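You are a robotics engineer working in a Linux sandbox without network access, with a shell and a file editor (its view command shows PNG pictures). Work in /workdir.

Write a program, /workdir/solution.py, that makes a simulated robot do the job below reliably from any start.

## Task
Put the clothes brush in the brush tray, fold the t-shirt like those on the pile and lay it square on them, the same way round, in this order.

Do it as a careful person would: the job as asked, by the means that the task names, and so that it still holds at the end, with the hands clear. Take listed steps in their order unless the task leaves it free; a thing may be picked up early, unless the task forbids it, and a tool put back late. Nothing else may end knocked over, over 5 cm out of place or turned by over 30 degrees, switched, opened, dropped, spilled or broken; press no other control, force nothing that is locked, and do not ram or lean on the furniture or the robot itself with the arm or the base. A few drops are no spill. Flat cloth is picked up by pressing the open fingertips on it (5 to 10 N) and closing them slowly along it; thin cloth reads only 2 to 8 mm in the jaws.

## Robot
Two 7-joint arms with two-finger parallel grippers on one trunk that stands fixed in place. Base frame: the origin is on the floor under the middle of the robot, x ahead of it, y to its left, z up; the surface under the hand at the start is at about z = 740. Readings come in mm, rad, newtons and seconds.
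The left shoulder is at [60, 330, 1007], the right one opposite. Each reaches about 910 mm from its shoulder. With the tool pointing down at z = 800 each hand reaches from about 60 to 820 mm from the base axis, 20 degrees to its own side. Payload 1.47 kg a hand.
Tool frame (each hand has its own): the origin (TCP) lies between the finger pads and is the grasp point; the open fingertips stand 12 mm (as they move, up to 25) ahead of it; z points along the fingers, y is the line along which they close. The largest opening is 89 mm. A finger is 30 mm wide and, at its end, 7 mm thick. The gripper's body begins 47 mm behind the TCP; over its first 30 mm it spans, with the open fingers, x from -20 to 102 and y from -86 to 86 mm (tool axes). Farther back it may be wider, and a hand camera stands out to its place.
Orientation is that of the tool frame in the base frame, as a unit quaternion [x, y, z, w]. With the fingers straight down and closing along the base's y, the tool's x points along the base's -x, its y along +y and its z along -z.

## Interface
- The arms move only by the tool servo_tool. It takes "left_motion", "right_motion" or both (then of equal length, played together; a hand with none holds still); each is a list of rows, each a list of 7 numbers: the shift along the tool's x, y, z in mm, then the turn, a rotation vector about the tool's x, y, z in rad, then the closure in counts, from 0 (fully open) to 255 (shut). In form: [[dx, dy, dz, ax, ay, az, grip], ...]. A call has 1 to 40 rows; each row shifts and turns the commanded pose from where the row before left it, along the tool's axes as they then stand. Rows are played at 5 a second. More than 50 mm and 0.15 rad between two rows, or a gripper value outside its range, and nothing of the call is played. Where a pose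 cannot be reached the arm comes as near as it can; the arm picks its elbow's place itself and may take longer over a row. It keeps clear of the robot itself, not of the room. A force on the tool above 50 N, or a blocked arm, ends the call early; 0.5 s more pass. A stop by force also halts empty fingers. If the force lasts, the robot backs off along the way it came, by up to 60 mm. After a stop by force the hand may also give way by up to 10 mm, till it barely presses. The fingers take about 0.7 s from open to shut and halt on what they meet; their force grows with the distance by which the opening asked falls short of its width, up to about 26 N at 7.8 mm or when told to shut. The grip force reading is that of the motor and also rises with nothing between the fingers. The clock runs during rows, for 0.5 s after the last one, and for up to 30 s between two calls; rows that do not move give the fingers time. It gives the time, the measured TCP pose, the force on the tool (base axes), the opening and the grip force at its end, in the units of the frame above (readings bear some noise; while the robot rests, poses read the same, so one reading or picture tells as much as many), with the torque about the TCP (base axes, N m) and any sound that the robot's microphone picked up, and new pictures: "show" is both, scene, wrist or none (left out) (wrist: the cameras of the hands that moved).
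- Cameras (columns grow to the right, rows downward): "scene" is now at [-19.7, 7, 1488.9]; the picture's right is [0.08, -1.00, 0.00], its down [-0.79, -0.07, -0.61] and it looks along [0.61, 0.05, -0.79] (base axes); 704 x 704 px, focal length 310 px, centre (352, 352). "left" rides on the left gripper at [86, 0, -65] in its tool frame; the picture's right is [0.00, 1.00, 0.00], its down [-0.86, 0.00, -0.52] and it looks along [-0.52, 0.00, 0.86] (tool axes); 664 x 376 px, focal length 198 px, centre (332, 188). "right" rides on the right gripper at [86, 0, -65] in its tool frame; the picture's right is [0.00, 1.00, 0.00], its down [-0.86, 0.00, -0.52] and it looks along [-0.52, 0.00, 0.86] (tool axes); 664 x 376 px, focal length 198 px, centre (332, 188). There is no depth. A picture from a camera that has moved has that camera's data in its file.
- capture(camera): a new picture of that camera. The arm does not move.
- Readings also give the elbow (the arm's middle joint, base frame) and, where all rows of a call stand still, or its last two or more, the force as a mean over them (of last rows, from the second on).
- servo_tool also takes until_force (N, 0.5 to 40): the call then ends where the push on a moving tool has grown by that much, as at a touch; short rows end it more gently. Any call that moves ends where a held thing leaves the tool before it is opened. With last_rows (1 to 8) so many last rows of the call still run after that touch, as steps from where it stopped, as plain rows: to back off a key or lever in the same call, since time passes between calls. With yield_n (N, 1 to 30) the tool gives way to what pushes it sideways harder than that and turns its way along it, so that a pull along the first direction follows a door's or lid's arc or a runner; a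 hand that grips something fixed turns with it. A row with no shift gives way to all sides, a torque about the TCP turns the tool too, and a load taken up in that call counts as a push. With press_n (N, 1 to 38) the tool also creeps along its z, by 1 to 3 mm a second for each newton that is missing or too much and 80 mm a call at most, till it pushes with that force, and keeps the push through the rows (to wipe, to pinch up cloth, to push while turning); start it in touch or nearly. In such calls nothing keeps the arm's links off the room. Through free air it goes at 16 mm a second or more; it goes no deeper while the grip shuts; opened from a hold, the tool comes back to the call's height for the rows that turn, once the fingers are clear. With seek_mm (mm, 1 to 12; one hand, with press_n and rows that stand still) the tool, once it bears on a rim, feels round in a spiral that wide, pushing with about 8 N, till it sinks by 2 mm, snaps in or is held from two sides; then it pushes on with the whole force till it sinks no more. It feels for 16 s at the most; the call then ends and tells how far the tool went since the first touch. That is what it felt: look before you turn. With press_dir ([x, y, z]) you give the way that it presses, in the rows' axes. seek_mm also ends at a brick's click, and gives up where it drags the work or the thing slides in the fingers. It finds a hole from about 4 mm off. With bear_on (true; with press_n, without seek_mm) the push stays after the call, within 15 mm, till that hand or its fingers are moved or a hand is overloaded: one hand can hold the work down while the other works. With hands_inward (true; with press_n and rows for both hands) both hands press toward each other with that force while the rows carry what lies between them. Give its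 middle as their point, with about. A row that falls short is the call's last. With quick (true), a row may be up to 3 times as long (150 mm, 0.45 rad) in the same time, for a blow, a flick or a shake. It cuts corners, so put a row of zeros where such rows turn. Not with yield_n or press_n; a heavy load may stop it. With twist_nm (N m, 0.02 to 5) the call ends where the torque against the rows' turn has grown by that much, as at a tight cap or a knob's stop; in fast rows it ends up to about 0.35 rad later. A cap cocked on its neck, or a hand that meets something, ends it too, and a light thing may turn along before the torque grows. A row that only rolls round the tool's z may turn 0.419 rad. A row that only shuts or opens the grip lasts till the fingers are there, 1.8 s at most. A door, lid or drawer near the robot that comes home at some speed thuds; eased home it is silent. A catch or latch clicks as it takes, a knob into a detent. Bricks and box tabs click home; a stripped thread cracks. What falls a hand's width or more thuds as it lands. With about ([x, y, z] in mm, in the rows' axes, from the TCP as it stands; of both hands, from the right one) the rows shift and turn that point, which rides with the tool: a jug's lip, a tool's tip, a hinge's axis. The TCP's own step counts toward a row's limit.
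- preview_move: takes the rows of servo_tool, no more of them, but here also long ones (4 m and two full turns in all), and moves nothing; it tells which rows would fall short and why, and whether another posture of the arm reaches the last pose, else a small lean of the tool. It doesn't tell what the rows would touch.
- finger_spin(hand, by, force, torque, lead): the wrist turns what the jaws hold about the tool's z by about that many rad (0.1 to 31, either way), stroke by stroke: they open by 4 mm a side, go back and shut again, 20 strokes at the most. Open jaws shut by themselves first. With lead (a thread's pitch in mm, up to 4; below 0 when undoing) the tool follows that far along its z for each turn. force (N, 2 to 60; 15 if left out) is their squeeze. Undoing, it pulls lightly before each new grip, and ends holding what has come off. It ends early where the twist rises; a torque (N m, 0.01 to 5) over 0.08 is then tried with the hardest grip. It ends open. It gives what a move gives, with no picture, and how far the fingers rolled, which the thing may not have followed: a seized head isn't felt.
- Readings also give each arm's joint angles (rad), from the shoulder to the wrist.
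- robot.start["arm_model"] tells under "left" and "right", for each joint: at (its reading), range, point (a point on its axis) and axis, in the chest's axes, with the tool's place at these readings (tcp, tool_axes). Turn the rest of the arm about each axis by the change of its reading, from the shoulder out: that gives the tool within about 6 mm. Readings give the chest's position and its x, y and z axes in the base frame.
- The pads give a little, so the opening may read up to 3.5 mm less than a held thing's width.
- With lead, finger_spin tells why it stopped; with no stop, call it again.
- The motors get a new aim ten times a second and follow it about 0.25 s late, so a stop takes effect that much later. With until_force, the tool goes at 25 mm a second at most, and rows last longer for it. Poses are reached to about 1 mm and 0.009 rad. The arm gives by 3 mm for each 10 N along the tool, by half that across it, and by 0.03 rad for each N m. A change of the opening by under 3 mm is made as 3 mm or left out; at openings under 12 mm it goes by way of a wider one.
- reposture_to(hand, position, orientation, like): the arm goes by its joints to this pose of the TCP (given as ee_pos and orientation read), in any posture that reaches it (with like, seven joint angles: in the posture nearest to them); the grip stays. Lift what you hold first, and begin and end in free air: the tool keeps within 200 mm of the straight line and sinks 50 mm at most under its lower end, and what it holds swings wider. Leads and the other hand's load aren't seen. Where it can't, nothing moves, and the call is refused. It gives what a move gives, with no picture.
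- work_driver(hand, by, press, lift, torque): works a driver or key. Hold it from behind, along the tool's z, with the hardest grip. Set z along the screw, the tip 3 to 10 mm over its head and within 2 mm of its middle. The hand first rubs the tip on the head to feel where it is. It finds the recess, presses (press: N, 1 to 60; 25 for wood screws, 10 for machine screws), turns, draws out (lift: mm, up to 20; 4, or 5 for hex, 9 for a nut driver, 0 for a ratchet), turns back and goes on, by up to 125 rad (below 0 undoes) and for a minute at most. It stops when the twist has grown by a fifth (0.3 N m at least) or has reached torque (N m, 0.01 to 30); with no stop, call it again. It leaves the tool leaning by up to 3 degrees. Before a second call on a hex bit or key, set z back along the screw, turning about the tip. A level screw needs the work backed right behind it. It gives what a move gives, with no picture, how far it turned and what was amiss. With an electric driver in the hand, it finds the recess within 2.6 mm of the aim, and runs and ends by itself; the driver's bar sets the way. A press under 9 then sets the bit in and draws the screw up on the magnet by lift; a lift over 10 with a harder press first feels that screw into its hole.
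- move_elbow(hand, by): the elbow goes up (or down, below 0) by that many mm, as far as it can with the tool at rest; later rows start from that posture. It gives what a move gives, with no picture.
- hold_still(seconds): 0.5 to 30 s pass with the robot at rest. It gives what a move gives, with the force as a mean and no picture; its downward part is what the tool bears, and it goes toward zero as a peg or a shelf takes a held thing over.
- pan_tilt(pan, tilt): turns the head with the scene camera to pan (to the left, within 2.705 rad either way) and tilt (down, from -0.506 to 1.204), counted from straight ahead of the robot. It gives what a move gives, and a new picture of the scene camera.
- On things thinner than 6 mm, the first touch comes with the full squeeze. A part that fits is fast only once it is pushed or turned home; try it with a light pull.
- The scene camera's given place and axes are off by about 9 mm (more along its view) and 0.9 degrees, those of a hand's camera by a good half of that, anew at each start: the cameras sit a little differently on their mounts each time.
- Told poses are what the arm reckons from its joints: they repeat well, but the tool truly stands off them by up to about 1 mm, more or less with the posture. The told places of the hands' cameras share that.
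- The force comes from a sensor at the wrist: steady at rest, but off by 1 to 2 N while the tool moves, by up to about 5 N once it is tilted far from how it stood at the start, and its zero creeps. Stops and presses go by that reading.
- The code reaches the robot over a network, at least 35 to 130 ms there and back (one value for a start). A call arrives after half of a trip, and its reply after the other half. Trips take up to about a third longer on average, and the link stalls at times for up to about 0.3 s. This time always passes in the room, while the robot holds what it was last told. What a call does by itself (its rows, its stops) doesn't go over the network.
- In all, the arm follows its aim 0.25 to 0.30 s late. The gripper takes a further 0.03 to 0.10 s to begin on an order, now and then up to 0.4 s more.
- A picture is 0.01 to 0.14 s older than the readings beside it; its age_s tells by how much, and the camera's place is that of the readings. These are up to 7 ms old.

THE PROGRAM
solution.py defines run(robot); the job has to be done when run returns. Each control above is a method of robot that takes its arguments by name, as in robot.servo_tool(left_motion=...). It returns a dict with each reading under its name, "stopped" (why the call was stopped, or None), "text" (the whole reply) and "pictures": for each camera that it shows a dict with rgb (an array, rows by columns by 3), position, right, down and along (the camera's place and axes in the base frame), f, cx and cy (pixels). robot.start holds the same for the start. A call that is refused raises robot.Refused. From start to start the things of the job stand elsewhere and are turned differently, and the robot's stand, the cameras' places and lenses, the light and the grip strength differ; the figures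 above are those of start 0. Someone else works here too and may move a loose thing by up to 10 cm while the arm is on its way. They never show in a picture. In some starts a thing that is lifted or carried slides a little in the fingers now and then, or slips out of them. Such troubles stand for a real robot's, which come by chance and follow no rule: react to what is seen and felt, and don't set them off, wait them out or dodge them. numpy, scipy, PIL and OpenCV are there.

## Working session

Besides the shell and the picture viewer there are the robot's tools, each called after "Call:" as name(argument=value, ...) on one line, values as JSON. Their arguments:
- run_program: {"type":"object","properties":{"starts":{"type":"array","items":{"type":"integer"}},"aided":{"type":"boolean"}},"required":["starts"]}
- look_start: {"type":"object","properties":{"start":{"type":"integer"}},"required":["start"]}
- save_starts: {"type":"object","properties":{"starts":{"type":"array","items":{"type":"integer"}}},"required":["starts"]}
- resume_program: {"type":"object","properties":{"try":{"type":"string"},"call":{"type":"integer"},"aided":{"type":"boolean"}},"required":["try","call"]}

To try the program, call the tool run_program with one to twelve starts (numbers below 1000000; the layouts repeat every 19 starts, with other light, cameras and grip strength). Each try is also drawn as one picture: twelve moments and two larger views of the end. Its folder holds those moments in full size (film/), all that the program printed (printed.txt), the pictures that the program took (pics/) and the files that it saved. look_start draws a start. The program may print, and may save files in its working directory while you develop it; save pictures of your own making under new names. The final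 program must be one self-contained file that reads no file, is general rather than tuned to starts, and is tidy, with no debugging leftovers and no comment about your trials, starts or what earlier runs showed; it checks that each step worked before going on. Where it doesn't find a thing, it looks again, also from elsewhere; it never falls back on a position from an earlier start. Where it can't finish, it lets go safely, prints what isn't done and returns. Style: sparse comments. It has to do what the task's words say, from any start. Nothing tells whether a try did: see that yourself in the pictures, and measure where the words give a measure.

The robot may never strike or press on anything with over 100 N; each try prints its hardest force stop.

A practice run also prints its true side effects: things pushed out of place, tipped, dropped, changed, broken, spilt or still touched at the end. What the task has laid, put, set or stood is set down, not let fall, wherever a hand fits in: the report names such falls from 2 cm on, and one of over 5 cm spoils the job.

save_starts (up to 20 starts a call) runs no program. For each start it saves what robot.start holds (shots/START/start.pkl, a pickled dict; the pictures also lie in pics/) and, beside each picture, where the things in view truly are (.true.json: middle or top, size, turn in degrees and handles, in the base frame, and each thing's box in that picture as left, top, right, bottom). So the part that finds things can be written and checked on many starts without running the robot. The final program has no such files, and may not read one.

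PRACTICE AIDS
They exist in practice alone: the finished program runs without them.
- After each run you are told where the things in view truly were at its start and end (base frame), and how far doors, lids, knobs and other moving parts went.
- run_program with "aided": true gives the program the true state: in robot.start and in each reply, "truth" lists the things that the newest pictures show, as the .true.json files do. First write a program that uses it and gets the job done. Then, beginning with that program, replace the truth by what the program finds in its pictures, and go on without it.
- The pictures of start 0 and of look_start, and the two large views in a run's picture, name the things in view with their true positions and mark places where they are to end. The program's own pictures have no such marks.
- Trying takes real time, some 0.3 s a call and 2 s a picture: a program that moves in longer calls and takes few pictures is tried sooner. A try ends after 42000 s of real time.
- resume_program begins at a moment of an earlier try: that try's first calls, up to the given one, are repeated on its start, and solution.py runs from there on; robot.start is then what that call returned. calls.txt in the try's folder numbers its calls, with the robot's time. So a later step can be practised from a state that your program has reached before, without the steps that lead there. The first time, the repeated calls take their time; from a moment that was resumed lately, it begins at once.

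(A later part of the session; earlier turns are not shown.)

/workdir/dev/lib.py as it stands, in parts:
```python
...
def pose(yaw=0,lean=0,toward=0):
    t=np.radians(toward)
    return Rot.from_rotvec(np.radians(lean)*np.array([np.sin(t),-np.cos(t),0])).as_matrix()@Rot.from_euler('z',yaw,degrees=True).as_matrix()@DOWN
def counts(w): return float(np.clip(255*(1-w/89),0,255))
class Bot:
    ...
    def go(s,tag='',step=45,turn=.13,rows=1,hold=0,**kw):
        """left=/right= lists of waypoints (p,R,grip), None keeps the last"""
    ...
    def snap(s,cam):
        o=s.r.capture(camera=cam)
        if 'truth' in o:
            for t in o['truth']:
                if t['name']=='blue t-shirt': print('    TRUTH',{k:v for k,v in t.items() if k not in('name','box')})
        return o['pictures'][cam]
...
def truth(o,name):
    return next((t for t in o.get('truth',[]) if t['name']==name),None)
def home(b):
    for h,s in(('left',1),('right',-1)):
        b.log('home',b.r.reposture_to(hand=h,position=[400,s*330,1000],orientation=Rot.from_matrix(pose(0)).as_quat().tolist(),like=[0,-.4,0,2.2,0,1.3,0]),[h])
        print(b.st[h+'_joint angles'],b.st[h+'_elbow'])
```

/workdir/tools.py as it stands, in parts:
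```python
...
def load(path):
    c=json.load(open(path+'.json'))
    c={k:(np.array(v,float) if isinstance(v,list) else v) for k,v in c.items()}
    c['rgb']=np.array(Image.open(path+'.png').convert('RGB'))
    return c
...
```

```bash
cd /workdir; python3 - <<'E' >> dev/lib.py
import pickle
k={}
for s in range(19):
    d=pickle.load(open(f'/workdir/shots/{s}/start.pkl','rb')); k[round(d['pictures']['scene']['f'],1)]=s
print('STARTS=',k)
E
cat >> dev/lib.py <<'E'
def ext(w): return np.sqrt(55**2-(w/2-9)**2)-30
def tcp(tip,R,w=4): return np.array(tip,float)-ext(w)*R[:,2]+[0,0,15*abs(R[2,0])]
def tip_of(b,h,w=4):
    R=b.R(h); return b.p(h)+ext(w)*R[:,2]-[0,0,15*abs(R[2,0])]
def park(b):
    b.go('park',left=([330,520,1000],pose(30),0),right=([330,-520,1000],pose(-30),0))
def pinch(b,spots,w0,d,fix=1.0,n=6,force=6,z=742,order=None):
    """spots: hand -> (edge xy, outward xy, R); the inner finger stands d inside the edge"""
    over={};down={};shut={}
    for h,(e,o,R) in spots.items():
        e,o=np.r_[e,z].astype(float),np.r_[o,0].astype(float)
        p=tcp(e+o*(w0/2-d),R,w0)
        over[h]=(p+[0,0,45],R,counts(w0)); down[h]=(p-[0,0,.5],); shut[h]=-o*(w0/2-3)*fix
    for h in (order or []): b.go('over',**{h:over[h]})
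    if not order: b.go('over',**over)
    b.go('down',step=15,**down)
    b.go('shut',rows=n,hold=3,press_n=force,**{h:(b.p(h)+shut[h],None,255) for h in spots})
def release(b,dirs,w=45,sweep=35):
    way={}
    for h,u in dirs.items():
        u=np.r_[u,0].astype(float); p=b.p(h)
        way[h]=[(p+u*(w/2-4)-[0,0,2],None,counts(w)),(p+u*(w/2+sweep)+[0,0,0],),(p+u*(w/2+sweep+5)+[0,0,70],)]
    b.go('release',rows=3,**way)
def side_fold(b,s,yc,yce,V):
    far,near=('left','right') if s>0 else ('right','left')
    d=V['d']; ang=29
    o=np.array([-np.sin(np.radians(ang)),s*np.cos(np.radians(ang))])
    e=np.array([198+509,yc+s*355.])
    b.go('clear',**{far:([450,s*330,950],pose(0)),near:([400,-s*250,950],pose(0))})
    pinch(b,{far:(e,o,pose(s*ang,12,s*ang)),near:([198+35,yc+s*249.],[0,s],pose(0))},V['w0'],d,V.get('fix',1),force=V.get('force',6),order=[far,near])
    b.snap(far); b.snap(near)
    mat={far:e-o*d,near:np.array([233,yc+s*(249.-d)])}
    way={far:[],near:[]}
    drag=yce-yc; a0=0
    if abs(drag)>5:
        for h in way:
            R=b.R(h); way[h]+=[(tcp([mat[h][0],mat[h][1]+s*5,742+50],R),R),(tcp([mat[h][0],mat[h][1]+drag-s*20,742+70],R),R)]
        b.go('drag',step=30,**way); b.snap('scene'); way={far:[],near:[]}; a0=3
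    for a in np.linspace(0,np.pi,11)[1+a0:]:
        for h in way:
            L=s*(mat[h][1]-yc)-143
            y=yce+s*(143+L*np.cos(a)+V.get('allow',8)*a/np.pi)
            z=742+.9*L*(.55*np.sin(a)+.45*(1-abs(np.cos(a))))+14*a/np.pi
            hd=s*ang*np.cos(a)
            R=pose(hd,12+15*np.sin(a)+(18 if s<0 else 0)*a/np.pi,hd) if h==far else pose(0)
            way[h].append((tcp([mat[h][0],y,z],R),R))
    b.go('arc',step=45,**way)
    b.snap(far); b.snap(near)
    release(b,{far:[o[0],-o[1]],near:[0,-s]},sweep=V.get('sweep',35))
    b.go('back',**{near:(b.p(near)+[30,-s*250,30],),far:(b.p(far)+[-60,s*40,60],)})
    park(b); b.snap('scene')
E
cat > dev/e3.py <<'E'
VAR={0:dict(w0=60,d=30),1:dict(w0=60,d=45),2:dict(w0=50,d=20),3:dict(w0=60,d=30),7:dict(w0=80,d=60),4:dict(w0=60,d=30,fix=.5),
     8:dict(w0=60,d=30,force=9),10:dict(w0=60,d=38,sweep=0),13:dict(w0=40,d=14),15:dict(w0=60,d=38),11:dict(w0=60,d=25,force=4),18:dict(w0=70,d=50,fix=.7)}
def run(robot):
    S=STARTS[round(robot.start['pictures']['scene']['f'],1)]; V=VAR[S]; print(S,V,time.time())
    b=Bot(robot); yc=truth(robot.start,'blue t-shirt')['centre'][1]
    home(b)
    yce=max(20,yc-170)
    side_fold(b,-1,yc,yce,V)
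    t=truth(robot.capture(camera='scene'),'blue t-shirt')
    y2=t['own_corners'][1][1]-249
    side_fold(b,1,y2,y2,V)
E
cat dev/lib.py dev/e3.py > solution.py; python3 -c "import solution"
```

```text
(no output)
```

Call:
run_program(starts=[0,1,2,3,4,7,8,10,11,13,15,18], aided=true)

```text
start 0: the program ran to its end; ended at 58 s after 33 calls; force stops 0; side effects: none; picture: runs/005_start0/film.png
truly, at the start (base frame, mm): clothes brush middle [340.0, 405.0, 756.0], turned -20.0 degrees; brush tray top [703.0, -500.0, 744.0], turned -79.0 degrees; blue t-shirt middle [565.0, 70.0, 742.0], its own corners (two of the hem, then the upper outer ends) [[198.0, -179.0, 742.0], [198.0, 319.0, 742.0], [748.0, 432.0, 741.0], [747.0, -292.0, 741.0]], the middle of its top edge [878.0, 70.0, 742.0], 100% lying open; folded blue t-shirt middle [391.0, -422.0, 769.0], turned -89.0 degrees; folded blue t-shirt middle [397.0, -418.0, 749.0], turned -91.0 degrees
truly, at the end (base frame, mm): clothes brush middle [340.0, 405.0, 756.0], turned -20.0 degrees; brush tray top [703.0, -500.0, 744.0], turned -79.0 degrees; blue t-shirt middle [558.0, 32.0, 746.0], its own corners (two of the hem, then the upper outer ends) [[204.0, -20.0, 759.0], [197.0, 72.0, 760.0], [732.0, -37.0, 749.0], [735.0, 93.0, 754.0]], the middle of its top edge [870.0, 35.0, 742.0], 56% lying open; folded blue t-shirt middle [391.0, -422.0, 769.0], turned -89.0 degrees; folded blue t-shirt middle [397.0, -418.0, 749.0], turned -91.0 degrees
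ght p=[233.4, 280.0, 764.2] F=[-0.1, -0.4, 4.3] w=59.6 g=0.9
[841s clk 45.2] shut stop=None 
    left p=[717.3, 360.1, 769.6] F=[-0.7, 1.1, 5.9] w=4.0 g=9.2 
    right p=[233.1, 254.5, 767.9] F=[-0.2, 1.3, 5.7] w=4.3 g=15.6
    TRUTH {'centre': [559.0, 78.0, 744.0], 'corners': [[193.0, -106.0, 755.0], [860.0, -103.0, 743.0], [755.0, 369.0, 742.0], [201.0, 268.0, 744.0]], 'top_z': 765.0, 'own_corners': [[204.0, -20.0, 759.0], [201.0, 268.0, 744.0], [746.0, 373.0, 757.0], [736.0, 95.0, 757.0]], 'lies_open': 0.79, 'neck': [870.0, 36.0, 742.0]}
    TRUTH {'centre': [559.0, 78.0, 744.0], 'corners': [[193.0, -106.0, 755.0], [860.0, -103.0, 743.0], [755.0, 369.0, 742.0], [201.0, 268.0, 744.0]], 'top_z': 765.0, 'own_corners': [[204.0, -20.0, 759.0], [201.0, 268.0, 744.0], [746.0, 373.0, 757.0], [736.0, 95.0, 757.0]], 'lies_open': 0.79, 'neck': [870.0, 36.0, 742.0]}
[1013s clk 49.4] arc stop=None 
    left p=[715.5, -2.6, 780.7] F=[0.8, 0.4, 1.6] w=4.0 g=8.6 
    right p=[232.6, 102.9, 778.2] F=[-0.2, -0.3, 0.2] w=4.3 g=15.6
    TRUTH {'centre': [559.0, 33.0, 746.0], 'corners': [[193.0, -107.0, 755.0], [859.0, -103.0, 742.0], [860.0, 170.0, 750.0], [191.0, 170.0, 742.0]], 'top_z': 771.0, 'own_corners': [[203.0, -20.0, 759.0], [199.0, 116.0, 755.0], [739.0, -21.0, 766.0], [735.0, 93.0, 754.0]], 'lies_open': 0.56, 'neck': [870.0, 35.0, 742.0]}
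    TRUTH {'centre': [559.0, 33.0, 746.0], 'corners': [[193.0, -107.0, 755.0], [859.0, -103.0, 742.0], [860.0, 170.0, 750.0], [191.0, 170.0, 742.0]], 'top_z': 772.0, 'own_corners': [[203.0, -20.0, 759.0], [199.0, 116.0, 755.0], [739.0, -22.0, 766.0], [735.0, 93.0, 754.0]], 'lies_open': 0.56, 'neck': [870.0, 35.0, 742.0]}
[1109s clk 52.1] release stop=None 
    left p=[684.5, -58.4, 848.8] F=[0.2, -0.4, 0.8] w=44.8 g=0.1 
    right p=[232.4, 40.2, 848.3] F=[0.1, 0.0, -0.2] w=44.5 g=0.1
[1112s clk 53.9] back stop=None 
    left p=[623.9, -17.9, 907.9] F=[0.3, 0.0, 0.2] w=44.8 g=0.0 
    right p=[262.9, -209.8, 878.1] F=[0.0, -0.1, 0.0] w=44.5 g=0.0
[1121s clk 58.1] park stop=None 
    left p=[329.8, 517.8, 1002.1] F=[-0.2, 0.0, 0.1] w=88.7 g=0.1 
    right p=[330.5, -519.5, 1001.9] F=[0.1, 0.2, -0.1] w=88.7 g=0.1
    TRUTH {'centre': [558.0, 32.0, 746.0], 'corners': [[193.0, -107.0, 755.0], [859.0, -103.0, 742.0], [860.0, 170.0, 750.0], [192.0, 169.0, 742.0]], 'top_z': 762.0, 'own_corners': [[204.0, -20.0, 759.0], [197.0, 72.0, 760.0], [732.0, -37.0, 749.0], [735.0, 93.0, 754.0]], 'lies_open': 0.56, 'neck': [870.0, 35.0, 742.0]}

start 1: the program ran to its end; ended at 60 s after 33 calls; force stops 0; side effects: none; picture: runs/005_start1/film.png
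truly, at the start (base frame, mm): clothes brush middle [485.0, 525.0, 756.0], turned 12.0 degrees; brush tray top [700.0, -373.0, 744.0], turned -84.0 degrees; blue t-shirt middle [565.0, 120.0, 742.0], its own corners (two of the hem, then the upper outer ends) [[198.0, -129.0, 742.0], [198.0, 369.0, 742.0], [748.0, 482.0, 741.0], [747.0, -242.0, 741.0]], the middle of its top edge [878.0, 120.0, 742.0], 100% lying open; folded blue t-shirt middle [390.0, -369.0, 769.0], turned -89.0 degrees; folded blue t-shirt middle [396.0, -365.0, 749.0], turned -92.0 degrees; brush tray middle [700.0, -373.0, 752.0], turned -84.0 degrees
truly, at the end (base frame, mm): clothes brush middle [485.0, 525.0, 756.0], turned 12.0 degrees; brush tray top [700.0, -373.0, 744.0], turned -84.0 degrees; blue t-shirt middle [555.0, 22.0, 747.0], its own corners (two of the hem, then the upper outer ends) [[196.0, -22.0, 760.0], [194.0, 63.0, 759.0], [725.0, -49.0, 772.0], [744.0, 59.0, 758.0]], the middle of its top edge [865.0, 27.0, 742.0], 52% lying open; folded blue t-shirt middle [390.0, -369.0, 769.0], turned -89.0 degrees; folded blue t-shirt middle [396.0, -365.0, 749.0], turned -92.0 degrees
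 right p=[231.9, 254.9, 764.2] F=[0.2, 0.5, 1.5] w=59.5 g=0.4
[762s clk 46.6] shut stop=None 
    left p=[724.2, 339.6, 770.0] F=[-0.1, 1.5, 6.3] w=6.0 g=11.7 
    right p=[232.2, 230.7, 767.3] F=[0.4, 1.3, 5.6] w=4.0 g=8.1
    TRUTH {'centre': [557.0, 72.0, 744.0], 'corners': [[192.0, -109.0, 744.0], [850.0, -117.0, 751.0], [757.0, 354.0, 747.0], [198.0, 247.0, 743.0]], 'top_z': 766.0, 'own_corners': [[196.0, -21.0, 760.0], [198.0, 247.0, 743.0], [747.0, 353.0, 756.0], [747.0, 72.0, 758.0]], 'lies_open': 0.75, 'neck': [866.0, 29.0, 742.0]}
    TRUTH {'centre': [557.0, 72.0, 744.0], 'corners': [[192.0, -109.0, 744.0], [850.0, -117.0, 751.0], [757.0, 354.0, 747.0], [198.0, 247.0, 743.0]], 'top_z': 766.0, 'own_corners': [[196.0, -21.0, 760.0], [198.0, 247.0, 743.0], [747.0, 353.0, 756.0], [747.0, 72.0, 758.0]], 'lies_open': 0.75, 'neck': [866.0, 29.0, 742.0]}
[989s clk 51.6] arc stop=None 
    left p=[722.8, 2.0, 779.6] F=[0.3, -0.1, 2.2] w=5.2 g=27.8 
    right p=[233.2, 109.8, 778.1] F=[0.3, 0.2, 0.9] w=3.6 g=7.9
    TRUTH {'centre': [557.0, 26.0, 747.0], 'corners': [[192.0, -109.0, 744.0], [850.0, -117.0, 751.0], [860.0, 155.0, 745.0], [187.0, 155.0, 750.0]], 'top_z': 771.0, 'own_corners': [[196.0, -22.0, 760.0], [200.0, 124.0, 750.0], [748.0, -12.0, 765.0], [748.0, 69.0, 755.0]], 'lies_open': 0.52, 'neck': [866.0, 29.0, 742.0]}
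    TRUTH {'centre': [557.0, 26.0, 747.0], 'corners': [[192.0, -109.0, 744.0], [850.0, -117.0, 751.0], [860.0, 155.0, 745.0], [187.0, 155.0, 750.0]], 'top_z': 771.0, 'own_corners': [[196.0, -22.0, 760.0], [200.0, 124.0, 750.0], [748.0, -12.0, 765.0], [748.0, 69.0, 755.0]], 'lies_open': 0.52, 'neck': [866.0, 29.0, 742.0]}
[1083s clk 54.2] release stop=None 
    left p=[692.5, -53.3, 849.7] F=[0.6, -0.3, 0.7] w=45.1 g=0.1 
    right p=[232.8, 46.9, 847.7] F=[0.2, -0.1, -0.1] w=44.9 g=0.2
[1087s clk 56.0] back stop=None 
    left p=[632.4, -13.1, 909.1] F=[0.4, -0.5, 0.4] w=45.1 g=0.1 
    right p=[263.4, -202.8, 877.5] F=[-0.2, 0.1, 0.3] w=44.9 g=0.1
[1096s clk 60.3] park stop=None 
    left p=[330.5, 519.2, 1002.3] F=[0.3, -0.3, -0.1] w=88.3 g=0.1 
    right p=[330.2, -519.3, 1003.1] F=[-0.1, 0.0, 0.0] w=88.3 g=0.0
    TRUTH {'centre': [555.0, 22.0, 747.0], 'corners': [[192.0, -109.0, 744.0], [848.0, -118.0, 750.0], [863.0, 141.0, 743.0], [189.0, 155.0, 751.0]], 'top_z': 772.0, 'own_corners': [[196.0, -22.0, 760.0], [194.0, 63.0, 759.0], [725.0, -49.0, 772.0], [744.0, 59.0, 758.0]], 'lies_open': 0.52, 'neck': [865.0, 27.0, 742.0]}

start 2: the program ran to its end; ended at 66 s after 33 calls; force stops 0; side effects: none; picture: runs/005_start2/film.png
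truly, at the start (base frame, mm): clothes brush middle [437.0, 474.0, 756.0], turned 0.0 degrees; brush tray top [742.0, -330.0, 744.0], turned -100.0 degrees; blue t-shirt middle [565.0, 170.0, 742.0], its own corners (two of the hem, then the upper outer ends) [[198.0, -79.0, 742.0], [198.0, 419.0, 742.0], [748.0, 532.0, 741.0], [747.0, -192.0, 741.0]], the middle of its top edge [878.0, 170.0, 742.0], 100% lying open; folded blue t-shirt middle [393.0, -332.0, 769.0], turned -87.0 degrees; folded blue t-shirt middle [397.0, -325.0, 749.0], turned -90.0 degrees
truly, at the end (base frame, mm): clothes brush middle [437.0, 474.0, 756.0], turned 0.0 degrees; brush tray top [745.0, -333.0, 744.0], turned -100.0 degrees; blue t-shirt middle [596.0, 81.0, 744.0], its own corners (two of the hem, then the upper outer ends) [[212.0, -117.0, 761.0], [261.0, 334.0, 742.0], [812.0, 390.0, 741.0], [682.0, 11.0, 769.0]], the middle of its top edge [902.0, 16.0, 742.0], 85% lying open; folded blue t-shirt middle [393.0, -332.0, 769.0], turned -87.0 degrees; folded blue t-shirt middle [397.0, -325.0, 749.0], turned -90.0 degrees
p=[232.6, 339.8, 764.6] F=[0.0, 0.1, 0.0] w=49.2 g=0.0
[696s clk 51.5] shut stop=None 
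    left p=[711.4, 422.5, 766.2] F=[-2.1, 1.6, 5.4] w=0.0 g=21.8 
    right p=[232.1, 318.4, 764.2] F=[-0.6, 0.6, 5.8] w=0.0 g=20.0
    TRUTH {'centre': [596.0, 82.0, 744.0], 'corners': [[216.0, -135.0, 744.0], [881.0, -106.0, 747.0], [794.0, 411.0, 742.0], [261.0, 334.0, 742.0]], 'top_z': 783.0, 'own_corners': [[212.0, -117.0, 761.0], [261.0, 334.0, 742.0], [812.0, 390.0, 741.0], [727.0, 50.0, 762.0]], 'lies_open': 0.85, 'neck': [902.0, 16.0, 742.0]}
    TRUTH {'centre': [596.0, 82.0, 744.0], 'corners': [[216.0, -135.0, 744.0], [881.0, -106.0, 747.0], [794.0, 411.0, 742.0], [261.0, 334.0, 742.0]], 'top_z': 783.0, 'own_corners': [[212.0, -117.0, 761.0], [261.0, 334.0, 742.0], [812.0, 390.0, 741.0], [727.0, 50.0, 762.0]], 'lies_open': 0.85, 'neck': [902.0, 16.0, 742.0]}
[755s clk 57.0] arc stop=None 
    left p=[712.9, 43.7, 782.2] F=[0.1, 0.3, -0.1] w=0.0 g=22.1 
    right p=[233.1, 148.9, 777.9] F=[0.2, -0.2, 0.0] w=0.0 g=20.4
    TRUTH {'centre': [596.0, 82.0, 744.0], 'corners': [[216.0, -135.0, 744.0], [881.0, -107.0, 747.0], [794.0, 411.0, 742.0], [261.0, 334.0, 742.0]], 'top_z': 783.0, 'own_corners': [[212.0, -117.0, 761.0], [261.0, 334.0, 742.0], [812.0, 390.0, 741.0], [727.0, 48.0, 754.0]], 'lies_open': 0.85, 'neck': [902.0, 16.0, 742.0]}
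    TRUTH {'centre': [596.0, 82.0, 744.0], 'corners': [[216.0, -135.0, 744.0], [881.0, -107.0, 747.0], [794.0, 411.0, 742.0], [261.0, 334.0, 742.0]], 'top_z': 783.0, 'own_corners': [[212.0, -117.0, 761.0], [261.0, 334.0, 742.0], [812.0, 390.0, 741.0], [727.0, 48.0, 754.0]], 'lies_open': 0.85, 'neck': [902.0, 16.0, 742.0]}
[857s clk 59.7] release stop=None 
    left p=[681.7, -11.2, 851.3] F=[-0.1, 0.3, -0.3] w=45.1 g=0.0 
    right p=[233.2, 85.7, 846.6] F=[0.6, -0.1, 0.0] w=45.1 g=0.0
[882s clk 61.6] back stop=None 
    left p=[621.2, 29.8, 911.2] F=[0.2, 0.4, -0.3] w=45.1 g=0.1 
    right p=[262.6, -163.4, 877.0] F=[-0.3, -0.1, -0.2] w=45.1 g=0.1
[891s clk 65.7] park stop=None 
    left p=[329.6, 519.0, 996.3] F=[0.1, 0.1, 0.1] w=88.8 g=0.2 
    right p=[329.8, -519.4, 1000.6] F=[0.3, -0.2, -0.1] w=88.8 g=0.0
    TRUTH {'centre': [596.0, 81.0, 744.0], 'corners': [[216.0, -135.0, 744.0], [882.0, -107.0, 747.0], [794.0, 411.0, 742.0], [261.0, 334.0, 742.0]], 'top_z': 779.0, 'own_corners': [[212.0, -117.0, 761.0], [261.0, 334.0, 742.0], [812.0, 390.0, 741.0], [682.0, 11.0, 769.0]], 'lies_open': 0.85, 'neck': [902.0, 16.0, 742.0]}

start 3: the program ran to its end; ended at 60 s after 33 calls; force stops 0; side effects: none; picture: runs/005_start3/film.png
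truly, at the start (base frame, mm): clothes brush middle [351.0, 616.0, 756.0], turned 147.0 degrees; brush tray top [742.0, -282.0, 744.0], turned -53.0 degrees; blue t-shirt middle [565.0, 220.0, 742.0], its own corners (two of the hem, then the upper outer ends) [[198.0, -29.0, 742.0], [198.0, 469.0, 742.0], [748.0, 582.0, 741.0], [747.0, -142.0, 741.0]], the middle of its top edge [878.0, 220.0, 742.0], 100% lying open; folded blue t-shirt middle [391.0, -272.0, 769.0], turned -89.0 degrees; folded blue t-shirt middle [397.0, -268.0, 749.0], turned -91.0 degrees
truly, at the end (base frame, mm): clothes brush middle [351.0, 616.0, 756.0], turned 147.0 degrees; brush tray top [742.0, -282.0, 744.0], turned -53.0 degrees; blue t-shirt middle [556.0, 58.0, 746.0], its own corners (two of the hem, then the upper outer ends) [[200.0, 13.0, 759.0], [193.0, 102.0, 760.0], [724.0, -24.0, 756.0], [738.0, 121.0, 753.0]], the middle of its top edge [866.0, 62.0, 742.0], 55% lying open; folded blue t-shirt middle [392.0, -274.0, 769.0], turned -90.0 degrees; folded blue t-shirt middle [397.0, -268.0, 749.0], turned -91.0 degrees

    right p=[231.5, 305.9, 763.7] F=[0.1, 0.2, 2.1] w=59.2 g=0.9
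[849s clk 47.4] shut stop=None 
    left p=[717.1, 386.8, 769.2] F=[-0.8, 0.8, 5.9] w=4.3 g=24.7 
    right p=[232.1, 280.3, 767.2] F=[0.4, 1.1, 5.9] w=4.3 g=25.0
    TRUTH {'centre': [558.0, 108.0, 744.0], 'corners': [[193.0, -75.0, 755.0], [852.0, -81.0, 750.0], [753.0, 404.0, 744.0], [197.0, 296.0, 748.0]], 'top_z': 762.0, 'own_corners': [[200.0, 13.0, 759.0], [197.0, 296.0, 748.0], [738.0, 408.0, 742.0], [742.0, 126.0, 754.0]], 'lies_open': 0.78, 'neck': [867.0, 66.0, 742.0]}
    TRUTH {'centre': [558.0, 108.0, 744.0], 'corners': [[193.0, -75.0, 755.0], [852.0, -81.0, 750.0], [753.0, 404.0, 744.0], [197.0, 296.0, 748.0]], 'top_z': 762.0, 'own_corners': [[200.0, 13.0, 759.0], [197.0, 296.0, 748.0], [738.0, 408.0, 742.0], [742.0, 126.0, 754.0]], 'lies_open': 0.78, 'neck': [867.0, 66.0, 742.0]}
[1044s clk 51.6] arc stop=None 
    left p=[715.2, 22.2, 780.6] F=[-0.5, -0.1, 1.4] w=4.0 g=25.1 
    right p=[232.8, 129.8, 778.0] F=[0.3, -0.2, 0.3] w=4.3 g=24.9
    TRUTH {'centre': [558.0, 61.0, 746.0], 'corners': [[193.0, -75.0, 755.0], [852.0, -81.0, 750.0], [861.0, 192.0, 746.0], [190.0, 200.0, 742.0]], 'top_z': 770.0, 'own_corners': [[200.0, 13.0, 759.0], [198.0, 144.0, 760.0], [744.0, 19.0, 753.0], [738.0, 123.0, 753.0]], 'lies_open': 0.55, 'neck': [867.0, 66.0, 742.0]}
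    TRUTH {'centre': [558.0, 61.0, 747.0], 'corners': [[193.0, -75.0, 755.0], [852.0, -81.0, 750.0], [861.0, 192.0, 746.0], [190.0, 200.0, 742.0]], 'top_z': 771.0, 'own_corners': [[200.0, 13.0, 759.0], [197.0, 144.0, 760.0], [745.0, 18.0, 754.0], [738.0, 123.0, 753.0]], 'lies_open': 0.55, 'neck': [867.0, 66.0, 742.0]}
[1132s clk 54.3] release stop=None 
    left p=[684.1, -32.8, 847.8] F=[-0.4, -0.1, 0.0] w=45.1 g=0.2 
    right p=[233.3, 66.3, 846.8] F=[0.1, 0.1, -0.3] w=45.1 g=0.0
[1142s clk 56.3] back stop=None 
    left p=[625.2, 7.2, 908.0] F=[-0.3, 0.0, 0.1] w=45.1 g=0.0 
    right p=[261.8, -183.5, 876.1] F=[-0.1, 0.1, -0.3] w=45.1 g=0.2
[1150s clk 59.8] park stop=None 
    left p=[327.5, 520.6, 999.1] F=[-0.2, -0.1, -0.2] w=88.8 g=0.0 
    right p=[330.1, -520.7, 1000.0] F=[0.0, -0.3, 0.0] w=88.8 g=0.0
    TRUTH {'centre': [556.0, 58.0, 746.0], 'corners': [[193.0, -75.0, 755.0], [849.0, -84.0, 749.0], [861.0, 188.0, 745.0], [191.0, 201.0, 742.0]], 'top_z': 764.0, 'own_corners': [[200.0, 13.0, 759.0], [193.0, 102.0, 760.0], [724.0, -24.0, 756.0], [738.0, 121.0, 753.0]], 'lies_open': 0.55, 'neck': [866.0, 62.0, 742.0]}

start 4: the program ran to its end; ended at 59 s after 33 calls; force stops 0; side effects: none; picture: runs/005_start4/film.png
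truly, at the start (base frame, mm): clothes brush middle [405.0, 485.0, 756.0], turned 151.0 degrees; brush tray top [740.0, -472.0, 744.0], turned -86.0 degrees; blue t-shirt middle [565.0, 70.0, 742.0], its own corners (two of the hem, then the upper outer ends) [[198.0, -179.0, 742.0], [198.0, 319.0, 742.0], [748.0, 432.0, 741.0], [747.0, -292.0, 741.0]], the middle of its top edge [878.0, 70.0, 742.0], 100% lying open; folded blue t-shirt middle [389.0, -421.0, 769.0], turned -90.0 degrees; folded blue t-shirt middle [394.0, -418.0, 749.0], turned -93.0 degrees
truly, at the end (base frame, mm): clothes brush middle [405.0, 485.0, 756.0], turned 151.0 degrees; brush tray top [740.0, -472.0, 744.0], turned -86.0 degrees; blue t-shirt middle [553.0, 36.0, 746.0], its own corners (two of the hem, then the upper outer ends) [[195.0, -2.0, 758.0], [190.0, 73.0, 759.0], [726.0, -50.0, 757.0], [736.0, 103.0, 751.0]], the middle of its top edge [864.0, 46.0, 742.0], 53% lying open; folded blue t-shirt middle [389.0, -421.0, 769.0], turned -90.0 degrees; folded blue t-shirt middle [394.0, -418.0, 749.0], turned -93.0 degrees
 
    right p=[232.5, 276.6, 763.5] F=[0.3, -0.1, 3.4] w=59.1 g=1.6
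[868s clk 45.7] shut stop=None 
    left p=[711.2, 368.6, 768.3] F=[0.5, 0.7, 5.3] w=4.1 g=27.7 
    right p=[232.9, 264.8, 766.7] F=[0.4, 0.8, 5.9] w=4.1 g=28.3
    TRUTH {'centre': [554.0, 88.0, 744.0], 'corners': [[188.0, -93.0, 741.0], [849.0, -101.0, 749.0], [746.0, 384.0, 744.0], [201.0, 286.0, 747.0]], 'top_z': 765.0, 'own_corners': [[195.0, -2.0, 758.0], [201.0, 286.0, 747.0], [739.0, 388.0, 748.0], [737.0, 104.0, 754.0]], 'lies_open': 0.78, 'neck': [864.0, 46.0, 742.0]}
    TRUTH {'centre': [554.0, 88.0, 744.0], 'corners': [[188.0, -93.0, 741.0], [849.0, -101.0, 749.0], [746.0, 384.0, 744.0], [201.0, 286.0, 747.0]], 'top_z': 765.0, 'own_corners': [[195.0, -2.0, 758.0], [201.0, 286.0, 747.0], [739.0, 388.0, 748.0], [737.0, 104.0, 754.0]], 'lies_open': 0.78, 'neck': [864.0, 46.0, 742.0]}
[1064s clk 49.8] arc stop=None 
    left p=[715.1, -6.3, 782.7] F=[0.0, 0.5, 1.7] w=4.1 g=28.2 
    right p=[232.4, 100.4, 777.2] F=[0.1, 0.2, 0.6] w=4.1 g=28.1
    TRUTH {'centre': [554.0, 38.0, 747.0], 'corners': [[188.0, -93.0, 741.0], [849.0, -102.0, 749.0], [856.0, 169.0, 750.0], [188.0, 178.0, 747.0]], 'top_z': 776.0, 'own_corners': [[195.0, -2.0, 758.0], [199.0, 119.0, 761.0], [747.0, -20.0, 760.0], [736.0, 103.0, 752.0]], 'lies_open': 0.53, 'neck': [864.0, 46.0, 742.0]}
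    TRUTH {'centre': [554.0, 38.0, 747.0], 'corners': [[188.0, -93.0, 741.0], [849.0, -102.0, 749.0], [856.0, 169.0, 750.0], [188.0, 178.0, 747.0]], 'top_z': 775.0, 'own_corners': [[195.0, -2.0, 758.0], [199.0, 119.0, 761.0], [747.0, -20.0, 760.0], [736.0, 103.0, 752.0]], 'lies_open': 0.53, 'neck': [864.0, 46.0, 742.0]}
[1143s clk 52.3] release stop=None 
    left p=[683.9, -60.2, 849.2] F=[-0.1, 0.0, -0.4] w=45.1 g=0.0 
    right p=[232.0, 37.3, 847.5] F=[0.0, 0.3, 0.2] w=44.8 g=0.0
[1148s clk 54.9] back stop=None 
    left p=[624.8, -20.1, 909.2] F=[-0.1, 0.1, 0.0] w=45.1 g=0.1 
    right p=[261.2, -212.8, 877.3] F=[0.1, 0.3, -0.4] w=44.8 g=0.0
[1156s clk 59.1] park stop=None 
    left p=[329.7, 520.2, 998.3] F=[-0.1, 0.1, 0.0] w=88.8 g=0.0 
    right p=[328.9, -519.6, 1000.7] F=[0.0, 0.1, -0.1] w=88.8 g=0.2
    TRUTH {'centre': [553.0, 36.0, 746.0], 'corners': [[188.0, -93.0, 741.0], [849.0, -102.0, 749.0], [856.0, 169.0, 749.0], [188.0, 180.0, 746.0]], 'top_z': 766.0, 'own_corners': [[195.0, -2.0, 758.0], [190.0, 73.0, 759.0], [726.0, -50.0, 757.0], [736.0, 103.0, 751.0]], 'lies_open': 0.53, 'neck': [864.0, 46.0, 742.0]}

start 7: the program ran to its end; ended at 60 s after 33 calls; force stops 0; side effects: none; picture: runs/005_start7/film.png
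truly, at the start (base frame, mm): clothes brush middle [429.0, 494.0, 756.0], turned 49.0 degrees; brush tray top [687.0, -448.0, 744.0], turned -90.0 degrees; blue t-shirt middle [565.0, 70.0, 742.0], its own corners (two of the hem, then the upper outer ends) [[198.0, -179.0, 742.0], [198.0, 319.0, 742.0], [748.0, 432.0, 741.0], [747.0, -292.0, 741.0]], the middle of its top edge [878.0, 70.0, 742.0], 100% lying open; folded blue t-shirt middle [391.0, -422.0, 769.0], turned -89.0 degrees; folded blue t-shirt middle [397.0, -418.0, 749.0], turned -91.0 degrees
truly, at the end (base frame, mm): clothes brush middle [429.0, 494.0, 756.0], turned 49.0 degrees; brush tray top [687.0, -448.0, 744.0], turned -90.0 degrees; blue t-shirt middle [560.0, 31.0, 747.0], its own corners (two of the hem, then the upper outer ends) [[196.0, -29.0, 754.0], [200.0, 78.0, 761.0], [729.0, -48.0, 750.0], [748.0, 65.0, 757.0]], the middle of its top edge [871.0, 29.0, 742.0], 53% lying open; folded blue t-shirt middle [391.0, -422.0, 769.0], turned -89.0 degrees; folded blue t-shirt middle [397.0, -418.0, 749.0], turned -91.0 degrees; brush tray middle [687.0, -448.0, 752.0], turned -90.0 degrees
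g=0.8 
    right p=[233.5, 257.4, 758.3] F=[-0.2, 0.0, 3.5] w=79.9 g=1.2
[777s clk 46.3] shut stop=None 
    left p=[732.8, 331.5, 769.4] F=[0.1, 1.2, 6.7] w=6.1 g=20.3 
    right p=[233.2, 222.8, 767.4] F=[0.3, 1.9, 7.4] w=4.8 g=7.1
    TRUTH {'centre': [562.0, 77.0, 745.0], 'corners': [[193.0, -104.0, 754.0], [858.0, -106.0, 749.0], [772.0, 348.0, 745.0], [202.0, 231.0, 745.0]], 'top_z': 771.0, 'own_corners': [[196.0, -29.0, 754.0], [202.0, 231.0, 745.0], [762.0, 353.0, 766.0], [752.0, 76.0, 757.0]], 'lies_open': 0.74, 'neck': [871.0, 29.0, 742.0]}
    TRUTH {'centre': [562.0, 77.0, 745.0], 'corners': [[193.0, -104.0, 754.0], [858.0, -106.0, 749.0], [772.0, 348.0, 745.0], [202.0, 231.0, 745.0]], 'top_z': 771.0, 'own_corners': [[196.0, -29.0, 754.0], [202.0, 231.0, 745.0], [762.0, 353.0, 766.0], [752.0, 76.0, 757.0]], 'lies_open': 0.74, 'neck': [871.0, 29.0, 742.0]}
[982s clk 50.4] arc stop=None 
    left p=[729.5, 20.9, 777.6] F=[-0.6, 1.2, 2.3] w=5.4 g=19.3 
    right p=[233.1, 129.6, 775.7] F=[0.2, 0.0, 0.8] w=4.8 g=7.0
    TRUTH {'centre': [562.0, 34.0, 747.0], 'corners': [[193.0, -104.0, 754.0], [858.0, -107.0, 748.0], [862.0, 164.0, 749.0], [196.0, 175.0, 743.0]], 'top_z': 780.0, 'own_corners': [[196.0, -29.0, 754.0], [201.0, 137.0, 755.0], [764.0, 5.0, 772.0], [753.0, 67.0, 756.0]], 'lies_open': 0.54, 'neck': [871.0, 29.0, 742.0]}
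    TRUTH {'centre': [562.0, 34.0, 747.0], 'corners': [[193.0, -104.0, 754.0], [858.0, -107.0, 748.0], [862.0, 164.0, 749.0], [196.0, 175.0, 743.0]], 'top_z': 780.0, 'own_corners': [[196.0, -29.0, 754.0], [201.0, 137.0, 755.0], [764.0, 5.0, 773.0], [753.0, 67.0, 756.0]], 'lies_open': 0.54, 'neck': [871.0, 29.0, 742.0]}
[1079s clk 53.2] release stop=None 
    left p=[698.8, -33.5, 846.8] F=[0.0, -0.1, 0.2] w=45.2 g=0.0 
    right p=[232.8, 67.0, 846.1] F=[0.2, -0.1, 0.2] w=44.9 g=0.0
[1084s clk 55.2] back stop=None 
    left p=[638.6, 6.8, 906.7] F=[-0.1, 0.3, 0.1] w=45.2 g=0.0 
    right p=[263.3, -183.3, 875.4] F=[0.1, 0.1, -0.2] w=44.9 g=0.0
[1094s clk 59.6] park stop=None 
    left p=[331.9, 520.2, 998.7] F=[0.2, 0.0, 0.1] w=88.7 g=0.0 
    right p=[331.2, -519.7, 1000.7] F=[0.2, 0.0, 0.3] w=88.7 g=0.0
    TRUTH {'centre': [560.0, 31.0, 747.0], 'corners': [[193.0, -104.0, 754.0], [858.0, -107.0, 748.0], [866.0, 154.0, 743.0], [196.0, 174.0, 742.0]], 'top_z': 773.0, 'own_corners': [[196.0, -29.0, 754.0], [200.0, 78.0, 761.0], [729.0, -48.0, 750.0], [748.0, 65.0, 757.0]], 'lies_open': 0.53, 'neck': [871.0, 29.0, 742.0]}

start 8: the program ran to its end; ended at 61 s after 33 calls; force stops 0; side effects: none; picture: runs/005_start8/film.png
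truly, at the start (base frame, mm): clothes brush middle [552.0, 560.0, 756.0], turned 1.0 degrees; brush tray top [772.0, -346.0, 744.0], turned -126.0 degrees; blue t-shirt middle [565.0, 170.0, 742.0], its own corners (two of the hem, then the upper outer ends) [[198.0, -79.0, 742.0], [198.0, 419.0, 742.0], [748.0, 532.0, 741.0], [747.0, -192.0, 741.0]], the middle of its top edge [878.0, 170.0, 742.0], 100% lying open; folded blue t-shirt middle [391.0, -322.0, 769.0], turned -89.0 degrees; folded blue t-shirt middle [397.0, -318.0, 749.0], turned -91.0 degrees
truly, at the end (base frame, mm): clothes brush middle [552.0, 560.0, 756.0], turned 1.0 degrees; brush tray top [772.0, -346.0, 744.0], turned -126.0 degrees; blue t-shirt middle [555.0, 23.0, 747.0], its own corners (two of the hem, then the upper outer ends) [[200.0, -16.0, 759.0], [192.0, 72.0, 758.0], [718.0, -59.0, 763.0], [736.0, 56.0, 760.0]], the middle of its top edge [865.0, 25.0, 742.0], 53% lying open; folded blue t-shirt middle [391.0, -322.0, 769.0], turned -89.0 degrees; folded blue t-shirt middle [397.0, -318.0, 749.0], turned -91.0 degrees
 p=[233.2, 276.4, 763.6] F=[-0.5, 0.3, 2.6] w=60.9 g=0.8
[775s clk 46.1] shut stop=None 
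    left p=[719.6, 358.9, 768.7] F=[-1.9, 1.4, 8.2] w=3.8 g=24.3 
    right p=[234.2, 251.8, 767.1] F=[-0.2, 1.4, 8.2] w=4.5 g=23.7
    TRUTH {'centre': [559.0, 78.0, 745.0], 'corners': [[192.0, -104.0, 755.0], [852.0, -110.0, 751.0], [755.0, 373.0, 745.0], [201.0, 271.0, 749.0]], 'top_z': 771.0, 'own_corners': [[200.0, -16.0, 759.0], [201.0, 271.0, 749.0], [749.0, 375.0, 747.0], [737.0, 89.0, 768.0]], 'lies_open': 0.78, 'neck': [868.0, 36.0, 742.0]}
    TRUTH {'centre': [559.0, 78.0, 745.0], 'corners': [[192.0, -104.0, 755.0], [852.0, -110.0, 751.0], [755.0, 373.0, 745.0], [201.0, 271.0, 749.0]], 'top_z': 771.0, 'own_corners': [[200.0, -16.0, 759.0], [201.0, 271.0, 749.0], [749.0, 375.0, 747.0], [737.0, 89.0, 768.0]], 'lies_open': 0.78, 'neck': [868.0, 36.0, 742.0]}
[1107s clk 51.1] arc stop=None 
    left p=[714.9, -7.6, 777.9] F=[-1.1, 0.3, 3.2] w=3.8 g=23.5 
    right p=[231.7, 99.9, 774.4] F=[0.5, -0.3, 1.1] w=4.5 g=24.1
    TRUTH {'centre': [558.0, 30.0, 747.0], 'corners': [[192.0, -104.0, 755.0], [853.0, -110.0, 751.0], [862.0, 157.0, 752.0], [190.0, 169.0, 742.0]], 'top_z': 774.0, 'own_corners': [[200.0, -16.0, 759.0], [199.0, 116.0, 753.0], [746.0, -23.0, 755.0], [740.0, 69.0, 762.0]], 'lies_open': 0.54, 'neck': [868.0, 36.0, 742.0]}
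    TRUTH {'centre': [558.0, 30.0, 747.0], 'corners': [[192.0, -104.0, 755.0], [853.0, -110.0, 751.0], [862.0, 157.0, 752.0], [190.0, 169.0, 742.0]], 'top_z': 774.0, 'own_corners': [[200.0, -16.0, 759.0], [199.0, 116.0, 753.0], [746.0, -23.0, 755.0], [740.0, 69.0, 762.0]], 'lies_open': 0.54, 'neck': [868.0, 36.0, 742.0]}
[1178s clk 54.5] release stop=None 
    left p=[684.1, -61.4, 844.2] F=[-0.4, 0.0, -0.4] w=45.1 g=0.0 
    right p=[232.0, 36.9, 844.2] F=[0.0, -0.2, 0.0] w=45.5 g=0.0
[1181s clk 57.1] back stop=None 
    left p=[624.1, -23.0, 904.6] F=[-0.6, 0.1, -0.4] w=45.1 g=0.2 
    right p=[262.8, -212.6, 873.3] F=[-0.1, -0.1, 0.1] w=45.5 g=0.1
[1188s clk 61.3] park stop=None 
    left p=[328.9, 518.3, 1000.5] F=[0.2, -0.2, 0.0] w=88.5 g=0.1 
    right p=[329.8, -521.4, 998.8] F=[0.2, -0.1, 0.2] w=88.9 g=0.1
    TRUTH {'centre': [555.0, 23.0, 747.0], 'corners': [[845.0, -121.0, 750.0], [865.0, 139.0, 744.0], [191.0, 171.0, 742.0], [192.0, -104.0, 755.0]], 'top_z': 771.0, 'own_corners': [[200.0, -16.0, 759.0], [192.0, 72.0, 758.0], [718.0, -59.0, 763.0], [736.0, 56.0, 760.0]], 'lies_open': 0.53, 'neck': [865.0, 25.0, 742.0]}

start 10: the program ran to its end; ended at 58 s after 33 calls; force stops 0; side effects: none; picture: runs/005_start10/film.png
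truly, at the start (base frame, mm): clothes brush middle [487.0, 500.0, 756.0], turned -23.0 degrees; brush tray top [684.0, -395.0, 744.0], turned -82.0 degrees; blue t-shirt middle [565.0, 120.0, 742.0], its own corners (two of the hem, then the upper outer ends) [[198.0, -129.0, 742.0], [198.0, 369.0, 742.0], [748.0, 482.0, 741.0], [747.0, -242.0, 741.0]], the middle of its top edge [878.0, 120.0, 742.0], 100% lying open; folded blue t-shirt middle [391.0, -372.0, 769.0], turned -89.0 degrees; folded blue t-shirt middle [397.0, -368.0, 749.0], turned -91.0 degrees
truly, at the end (base frame, mm): clothes brush middle [487.0, 500.0, 756.0], turned -23.0 degrees; brush tray top [684.0, -395.0, 744.0], turned -82.0 degrees; blue t-shirt middle [559.0, 23.0, 747.0], its own corners (two of the hem, then the upper outer ends) [[197.0, -42.0, 766.0], [193.0, 74.0, 761.0], [744.0, -29.0, 758.0], [748.0, 65.0, 759.0]], the middle of its top edge [868.0, 22.0, 742.0], 54% lying open; folded blue t-shirt middle [391.0, -372.0, 769.0], turned -89.0 degrees; folded blue t-shirt middle [397.0, -368.0, 749.0], turned -91.0 degrees
right p=[233.2, 258.3, 763.6] F=[0.5, 0.6, 2.1] w=59.2 g=0.1
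[816s clk 45.7] shut stop=None 
    left p=[722.1, 339.0, 769.0] F=[-0.5, 0.2, 6.4] w=4.0 g=28.0 
    right p=[233.2, 231.9, 766.8] F=[-0.2, 0.1, 7.1] w=4.4 g=27.8
    TRUTH {'centre': [559.0, 68.0, 745.0], 'corners': [[194.0, -116.0, 742.0], [858.0, -114.0, 747.0], [754.0, 356.0, 747.0], [200.0, 245.0, 750.0]], 'top_z': 767.0, 'own_corners': [[197.0, -42.0, 766.0], [200.0, 245.0, 750.0], [750.0, 357.0, 745.0], [745.0, 74.0, 761.0]], 'lies_open': 0.77, 'neck': [868.0, 23.0, 742.0]}
    TRUTH {'centre': [559.0, 68.0, 745.0], 'corners': [[194.0, -116.0, 742.0], [858.0, -114.0, 747.0], [754.0, 356.0, 747.0], [200.0, 245.0, 750.0]], 'top_z': 767.0, 'own_corners': [[197.0, -42.0, 766.0], [200.0, 245.0, 750.0], [750.0, 357.0, 745.0], [745.0, 74.0, 761.0]], 'lies_open': 0.77, 'neck': [868.0, 23.0, 742.0]}
[1110s clk 49.6] arc stop=None 
    left p=[721.0, -10.4, 781.6] F=[0.4, -0.2, 1.7] w=4.0 g=28.2 
    right p=[232.2, 98.8, 778.3] F=[0.2, -0.1, 0.4] w=4.4 g=27.8
    TRUTH {'centre': [559.0, 23.0, 747.0], 'corners': [[194.0, -116.0, 742.0], [858.0, -115.0, 747.0], [857.0, 155.0, 752.0], [191.0, 158.0, 742.0]], 'top_z': 775.0, 'own_corners': [[197.0, -42.0, 766.0], [197.0, 112.0, 760.0], [749.0, -22.0, 756.0], [748.0, 63.0, 759.0]], 'lies_open': 0.54, 'neck': [868.0, 22.0, 742.0]}
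    TRUTH {'centre': [559.0, 23.0, 747.0], 'corners': [[194.0, -116.0, 742.0], [858.0, -115.0, 747.0], [857.0, 155.0, 752.0], [191.0, 158.0, 742.0]], 'top_z': 774.0, 'own_corners': [[197.0, -42.0, 766.0], [197.0, 112.0, 760.0], [749.0, -22.0, 755.0], [748.0, 63.0, 759.0]], 'lies_open': 0.54, 'neck': [868.0, 22.0, 742.0]}
[1170s clk 52.2] release stop=None 
    left p=[706.9, -33.1, 847.3] F=[0.2, -0.3, -0.9] w=44.8 g=0.2 
    right p=[232.2, 70.6, 848.4] F=[0.4, -0.1, -0.1] w=45.2 g=0.1
[1173s clk 54.7] back stop=None 
    left p=[646.9, 5.7, 909.7] F=[0.4, -0.6, 0.0] w=44.8 g=0.1 
    right p=[261.9, -178.4, 877.7] F=[0.2, 0.3, 0.2] w=45.2 g=0.0
[1180s clk 58.4] park stop=None 
    left p=[329.0, 520.5, 999.1] F=[0.0, -0.2, 0.0] w=88.8 g=0.1 
    right p=[330.4, -520.6, 1000.5] F=[0.3, 0.0, 0.4] w=88.4 g=0.1
    TRUTH {'centre': [559.0, 23.0, 747.0], 'corners': [[194.0, -116.0, 742.0], [858.0, -115.0, 747.0], [857.0, 155.0, 751.0], [192.0, 160.0, 742.0]], 'top_z': 773.0, 'own_corners': [[197.0, -42.0, 766.0], [193.0, 74.0, 761.0], [744.0, -29.0, 758.0], [748.0, 65.0, 759.0]], 'lies_open': 0.54, 'neck': [868.0, 22.0, 742.0]}

start 11: the program ran to its end; ended at 59 s after 33 calls; force stops 0; side effects: none; picture: runs/005_start11/film.png
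truly, at the start (base frame, mm): clothes brush middle [540.0, 541.0, 756.0], turned -121.0 degrees; brush tray top [697.0, -428.0, 744.0], turned -75.0 degrees; blue t-shirt middle [565.0, 70.0, 742.0], its own corners (two of the hem, then the upper outer ends) [[198.0, -179.0, 742.0], [198.0, 319.0, 742.0], [748.0, 432.0, 741.0], [747.0, -292.0, 741.0]], the middle of its top edge [878.0, 70.0, 742.0], 100% lying open; folded blue t-shirt middle [391.0, -422.0, 769.0], turned -89.0 degrees; folded blue t-shirt middle [397.0, -418.0, 749.0], turned -91.0 degrees
truly, at the end (base frame, mm): clothes brush middle [540.0, 541.0, 756.0], turned -121.0 degrees; brush tray top [705.0, -423.0, 744.0], turned -76.0 degrees; blue t-shirt middle [555.0, 24.0, 746.0], its own corners (two of the hem, then the upper outer ends) [[202.0, -18.0, 759.0], [189.0, 69.0, 761.0], [723.0, -58.0, 754.0], [744.0, 79.0, 749.0]], the middle of its top edge [866.0, 36.0, 742.0], 55% lying open; folded blue t-shirt middle [391.0, -422.0, 769.0], turned -89.0 degrees; folded blue t-shirt middle [397.0, -418.0, 749.0], turned -91.0 degrees
p=[232.5, 277.1, 763.6] F=[0.2, -0.2, 0.9] w=60.0 g=0.6
[736s clk 45.3] shut stop=None 
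    left p=[714.0, 357.5, 769.6] F=[-0.5, 0.9, 4.8] w=4.8 g=8.7 
    right p=[232.4, 251.1, 767.4] F=[-0.4, 0.3, 4.4] w=4.4 g=27.5
    TRUTH {'centre': [556.0, 74.0, 744.0], 'corners': [[191.0, -108.0, 742.0], [852.0, -114.0, 746.0], [748.0, 372.0, 744.0], [200.0, 273.0, 742.0]], 'top_z': 775.0, 'own_corners': [[202.0, -18.0, 759.0], [200.0, 273.0, 742.0], [740.0, 373.0, 749.0], [743.0, 79.0, 753.0]], 'lies_open': 0.78, 'neck': [866.0, 36.0, 742.0]}
    TRUTH {'centre': [556.0, 74.0, 744.0], 'corners': [[191.0, -108.0, 742.0], [852.0, -114.0, 746.0], [748.0, 372.0, 744.0], [200.0, 273.0, 742.0]], 'top_z': 775.0, 'own_corners': [[202.0, -18.0, 759.0], [200.0, 273.0, 742.0], [740.0, 373.0, 749.0], [743.0, 79.0, 753.0]], 'lies_open': 0.78, 'neck': [866.0, 36.0, 742.0]}
[967s clk 50.1] arc stop=None 
    left p=[714.3, -14.4, 780.1] F=[-0.7, 0.8, 2.2] w=3.9 g=27.9 
    right p=[232.9, 91.5, 779.1] F=[0.1, -0.2, 0.4] w=4.4 g=27.8
    TRUTH {'centre': [556.0, 25.0, 747.0], 'corners': [[191.0, -108.0, 742.0], [852.0, -114.0, 745.0], [858.0, 156.0, 752.0], [188.0, 167.0, 744.0]], 'top_z': 774.0, 'own_corners': [[202.0, -18.0, 759.0], [200.0, 111.0, 756.0], [741.0, -29.0, 758.0], [744.0, 79.0, 750.0]], 'lies_open': 0.55, 'neck': [866.0, 36.0, 742.0]}
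    TRUTH {'centre': [556.0, 25.0, 747.0], 'corners': [[191.0, -108.0, 742.0], [852.0, -114.0, 745.0], [858.0, 156.0, 752.0], [188.0, 167.0, 744.0]], 'top_z': 774.0, 'own_corners': [[202.0, -18.0, 759.0], [200.0, 111.0, 756.0], [741.0, -29.0, 758.0], [744.0, 79.0, 750.0]], 'lies_open': 0.55, 'neck': [866.0, 36.0, 742.0]}
[1067s clk 52.9] release stop=None 
    left p=[682.8, -69.4, 848.3] F=[-0.4, -0.1, 0.1] w=44.9 g=0.1 
    right p=[232.8, 28.1, 848.8] F=[-0.1, 0.0, -0.2] w=44.4 g=0.1
[1082s clk 54.7] back stop=None 
    left p=[622.6, -28.9, 908.2] F=[-0.3, -0.4, -0.1] w=44.9 g=0.1 
    right p=[263.1, -221.5, 878.3] F=[-0.4, 0.4, 0.1] w=44.4 g=0.0
[1091s clk 59.0] park stop=None 
    left p=[334.0, 520.0, 999.5] F=[-0.4, 0.0, 0.2] w=88.8 g=0.2 
    right p=[330.0, -518.5, 1002.0] F=[-0.1, -0.2, 0.1] w=88.3 g=0.0
    TRUTH {'centre': [555.0, 24.0, 746.0], 'corners': [[191.0, -108.0, 742.0], [852.0, -114.0, 745.0], [858.0, 156.0, 752.0], [188.0, 167.0, 744.0]], 'top_z': 774.0, 'own_corners': [[202.0, -18.0, 759.0], [189.0, 69.0, 761.0], [723.0, -58.0, 754.0], [744.0, 79.0, 749.0]], 'lies_open': 0.55, 'neck': [866.0, 36.0, 742.0]}

start 13: the program ran to its end; ended at 59 s after 33 calls; force stops 0; side effects: none; picture: runs/005_start13/film.png
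truly, at the start (base frame, mm): clothes brush middle [338.0, 502.0, 756.0], turned 176.0 degrees; brush tray top [708.0, -484.0, 744.0], turned -84.0 degrees; blue t-shirt middle [565.0, 70.0, 742.0], its own corners (two of the hem, then the upper outer ends) [[198.0, -179.0, 742.0], [198.0, 319.0, 742.0], [748.0, 432.0, 741.0], [747.0, -292.0, 741.0]], the middle of its top edge [878.0, 70.0, 742.0], 100% lying open; folded blue t-shirt middle [391.0, -422.0, 769.0], turned -89.0 degrees; folded blue t-shirt middle [397.0, -418.0, 749.0], turned -91.0 degrees
truly, at the end (base frame, mm): clothes brush middle [338.0, 502.0, 756.0], turned 176.0 degrees; brush tray top [708.0, -484.0, 744.0], turned -84.0 degrees; blue t-shirt middle [561.0, 39.0, 747.0], its own corners (two of the hem, then the upper outer ends) [[198.0, -16.0, 755.0], [226.0, 234.0, 754.0], [736.0, -32.0, 758.0], [723.0, 72.0, 763.0]], the middle of its top edge [869.0, 37.0, 742.0], 59% lying open; folded blue t-shirt middle [391.0, -422.0, 769.0], turned -89.0 degrees; folded blue t-shirt middle [397.0, -418.0, 749.0], turned -91.0 degrees
t p=[233.6, 290.1, 766.4] F=[-0.3, -0.3, 1.4] w=40.0 g=0.4
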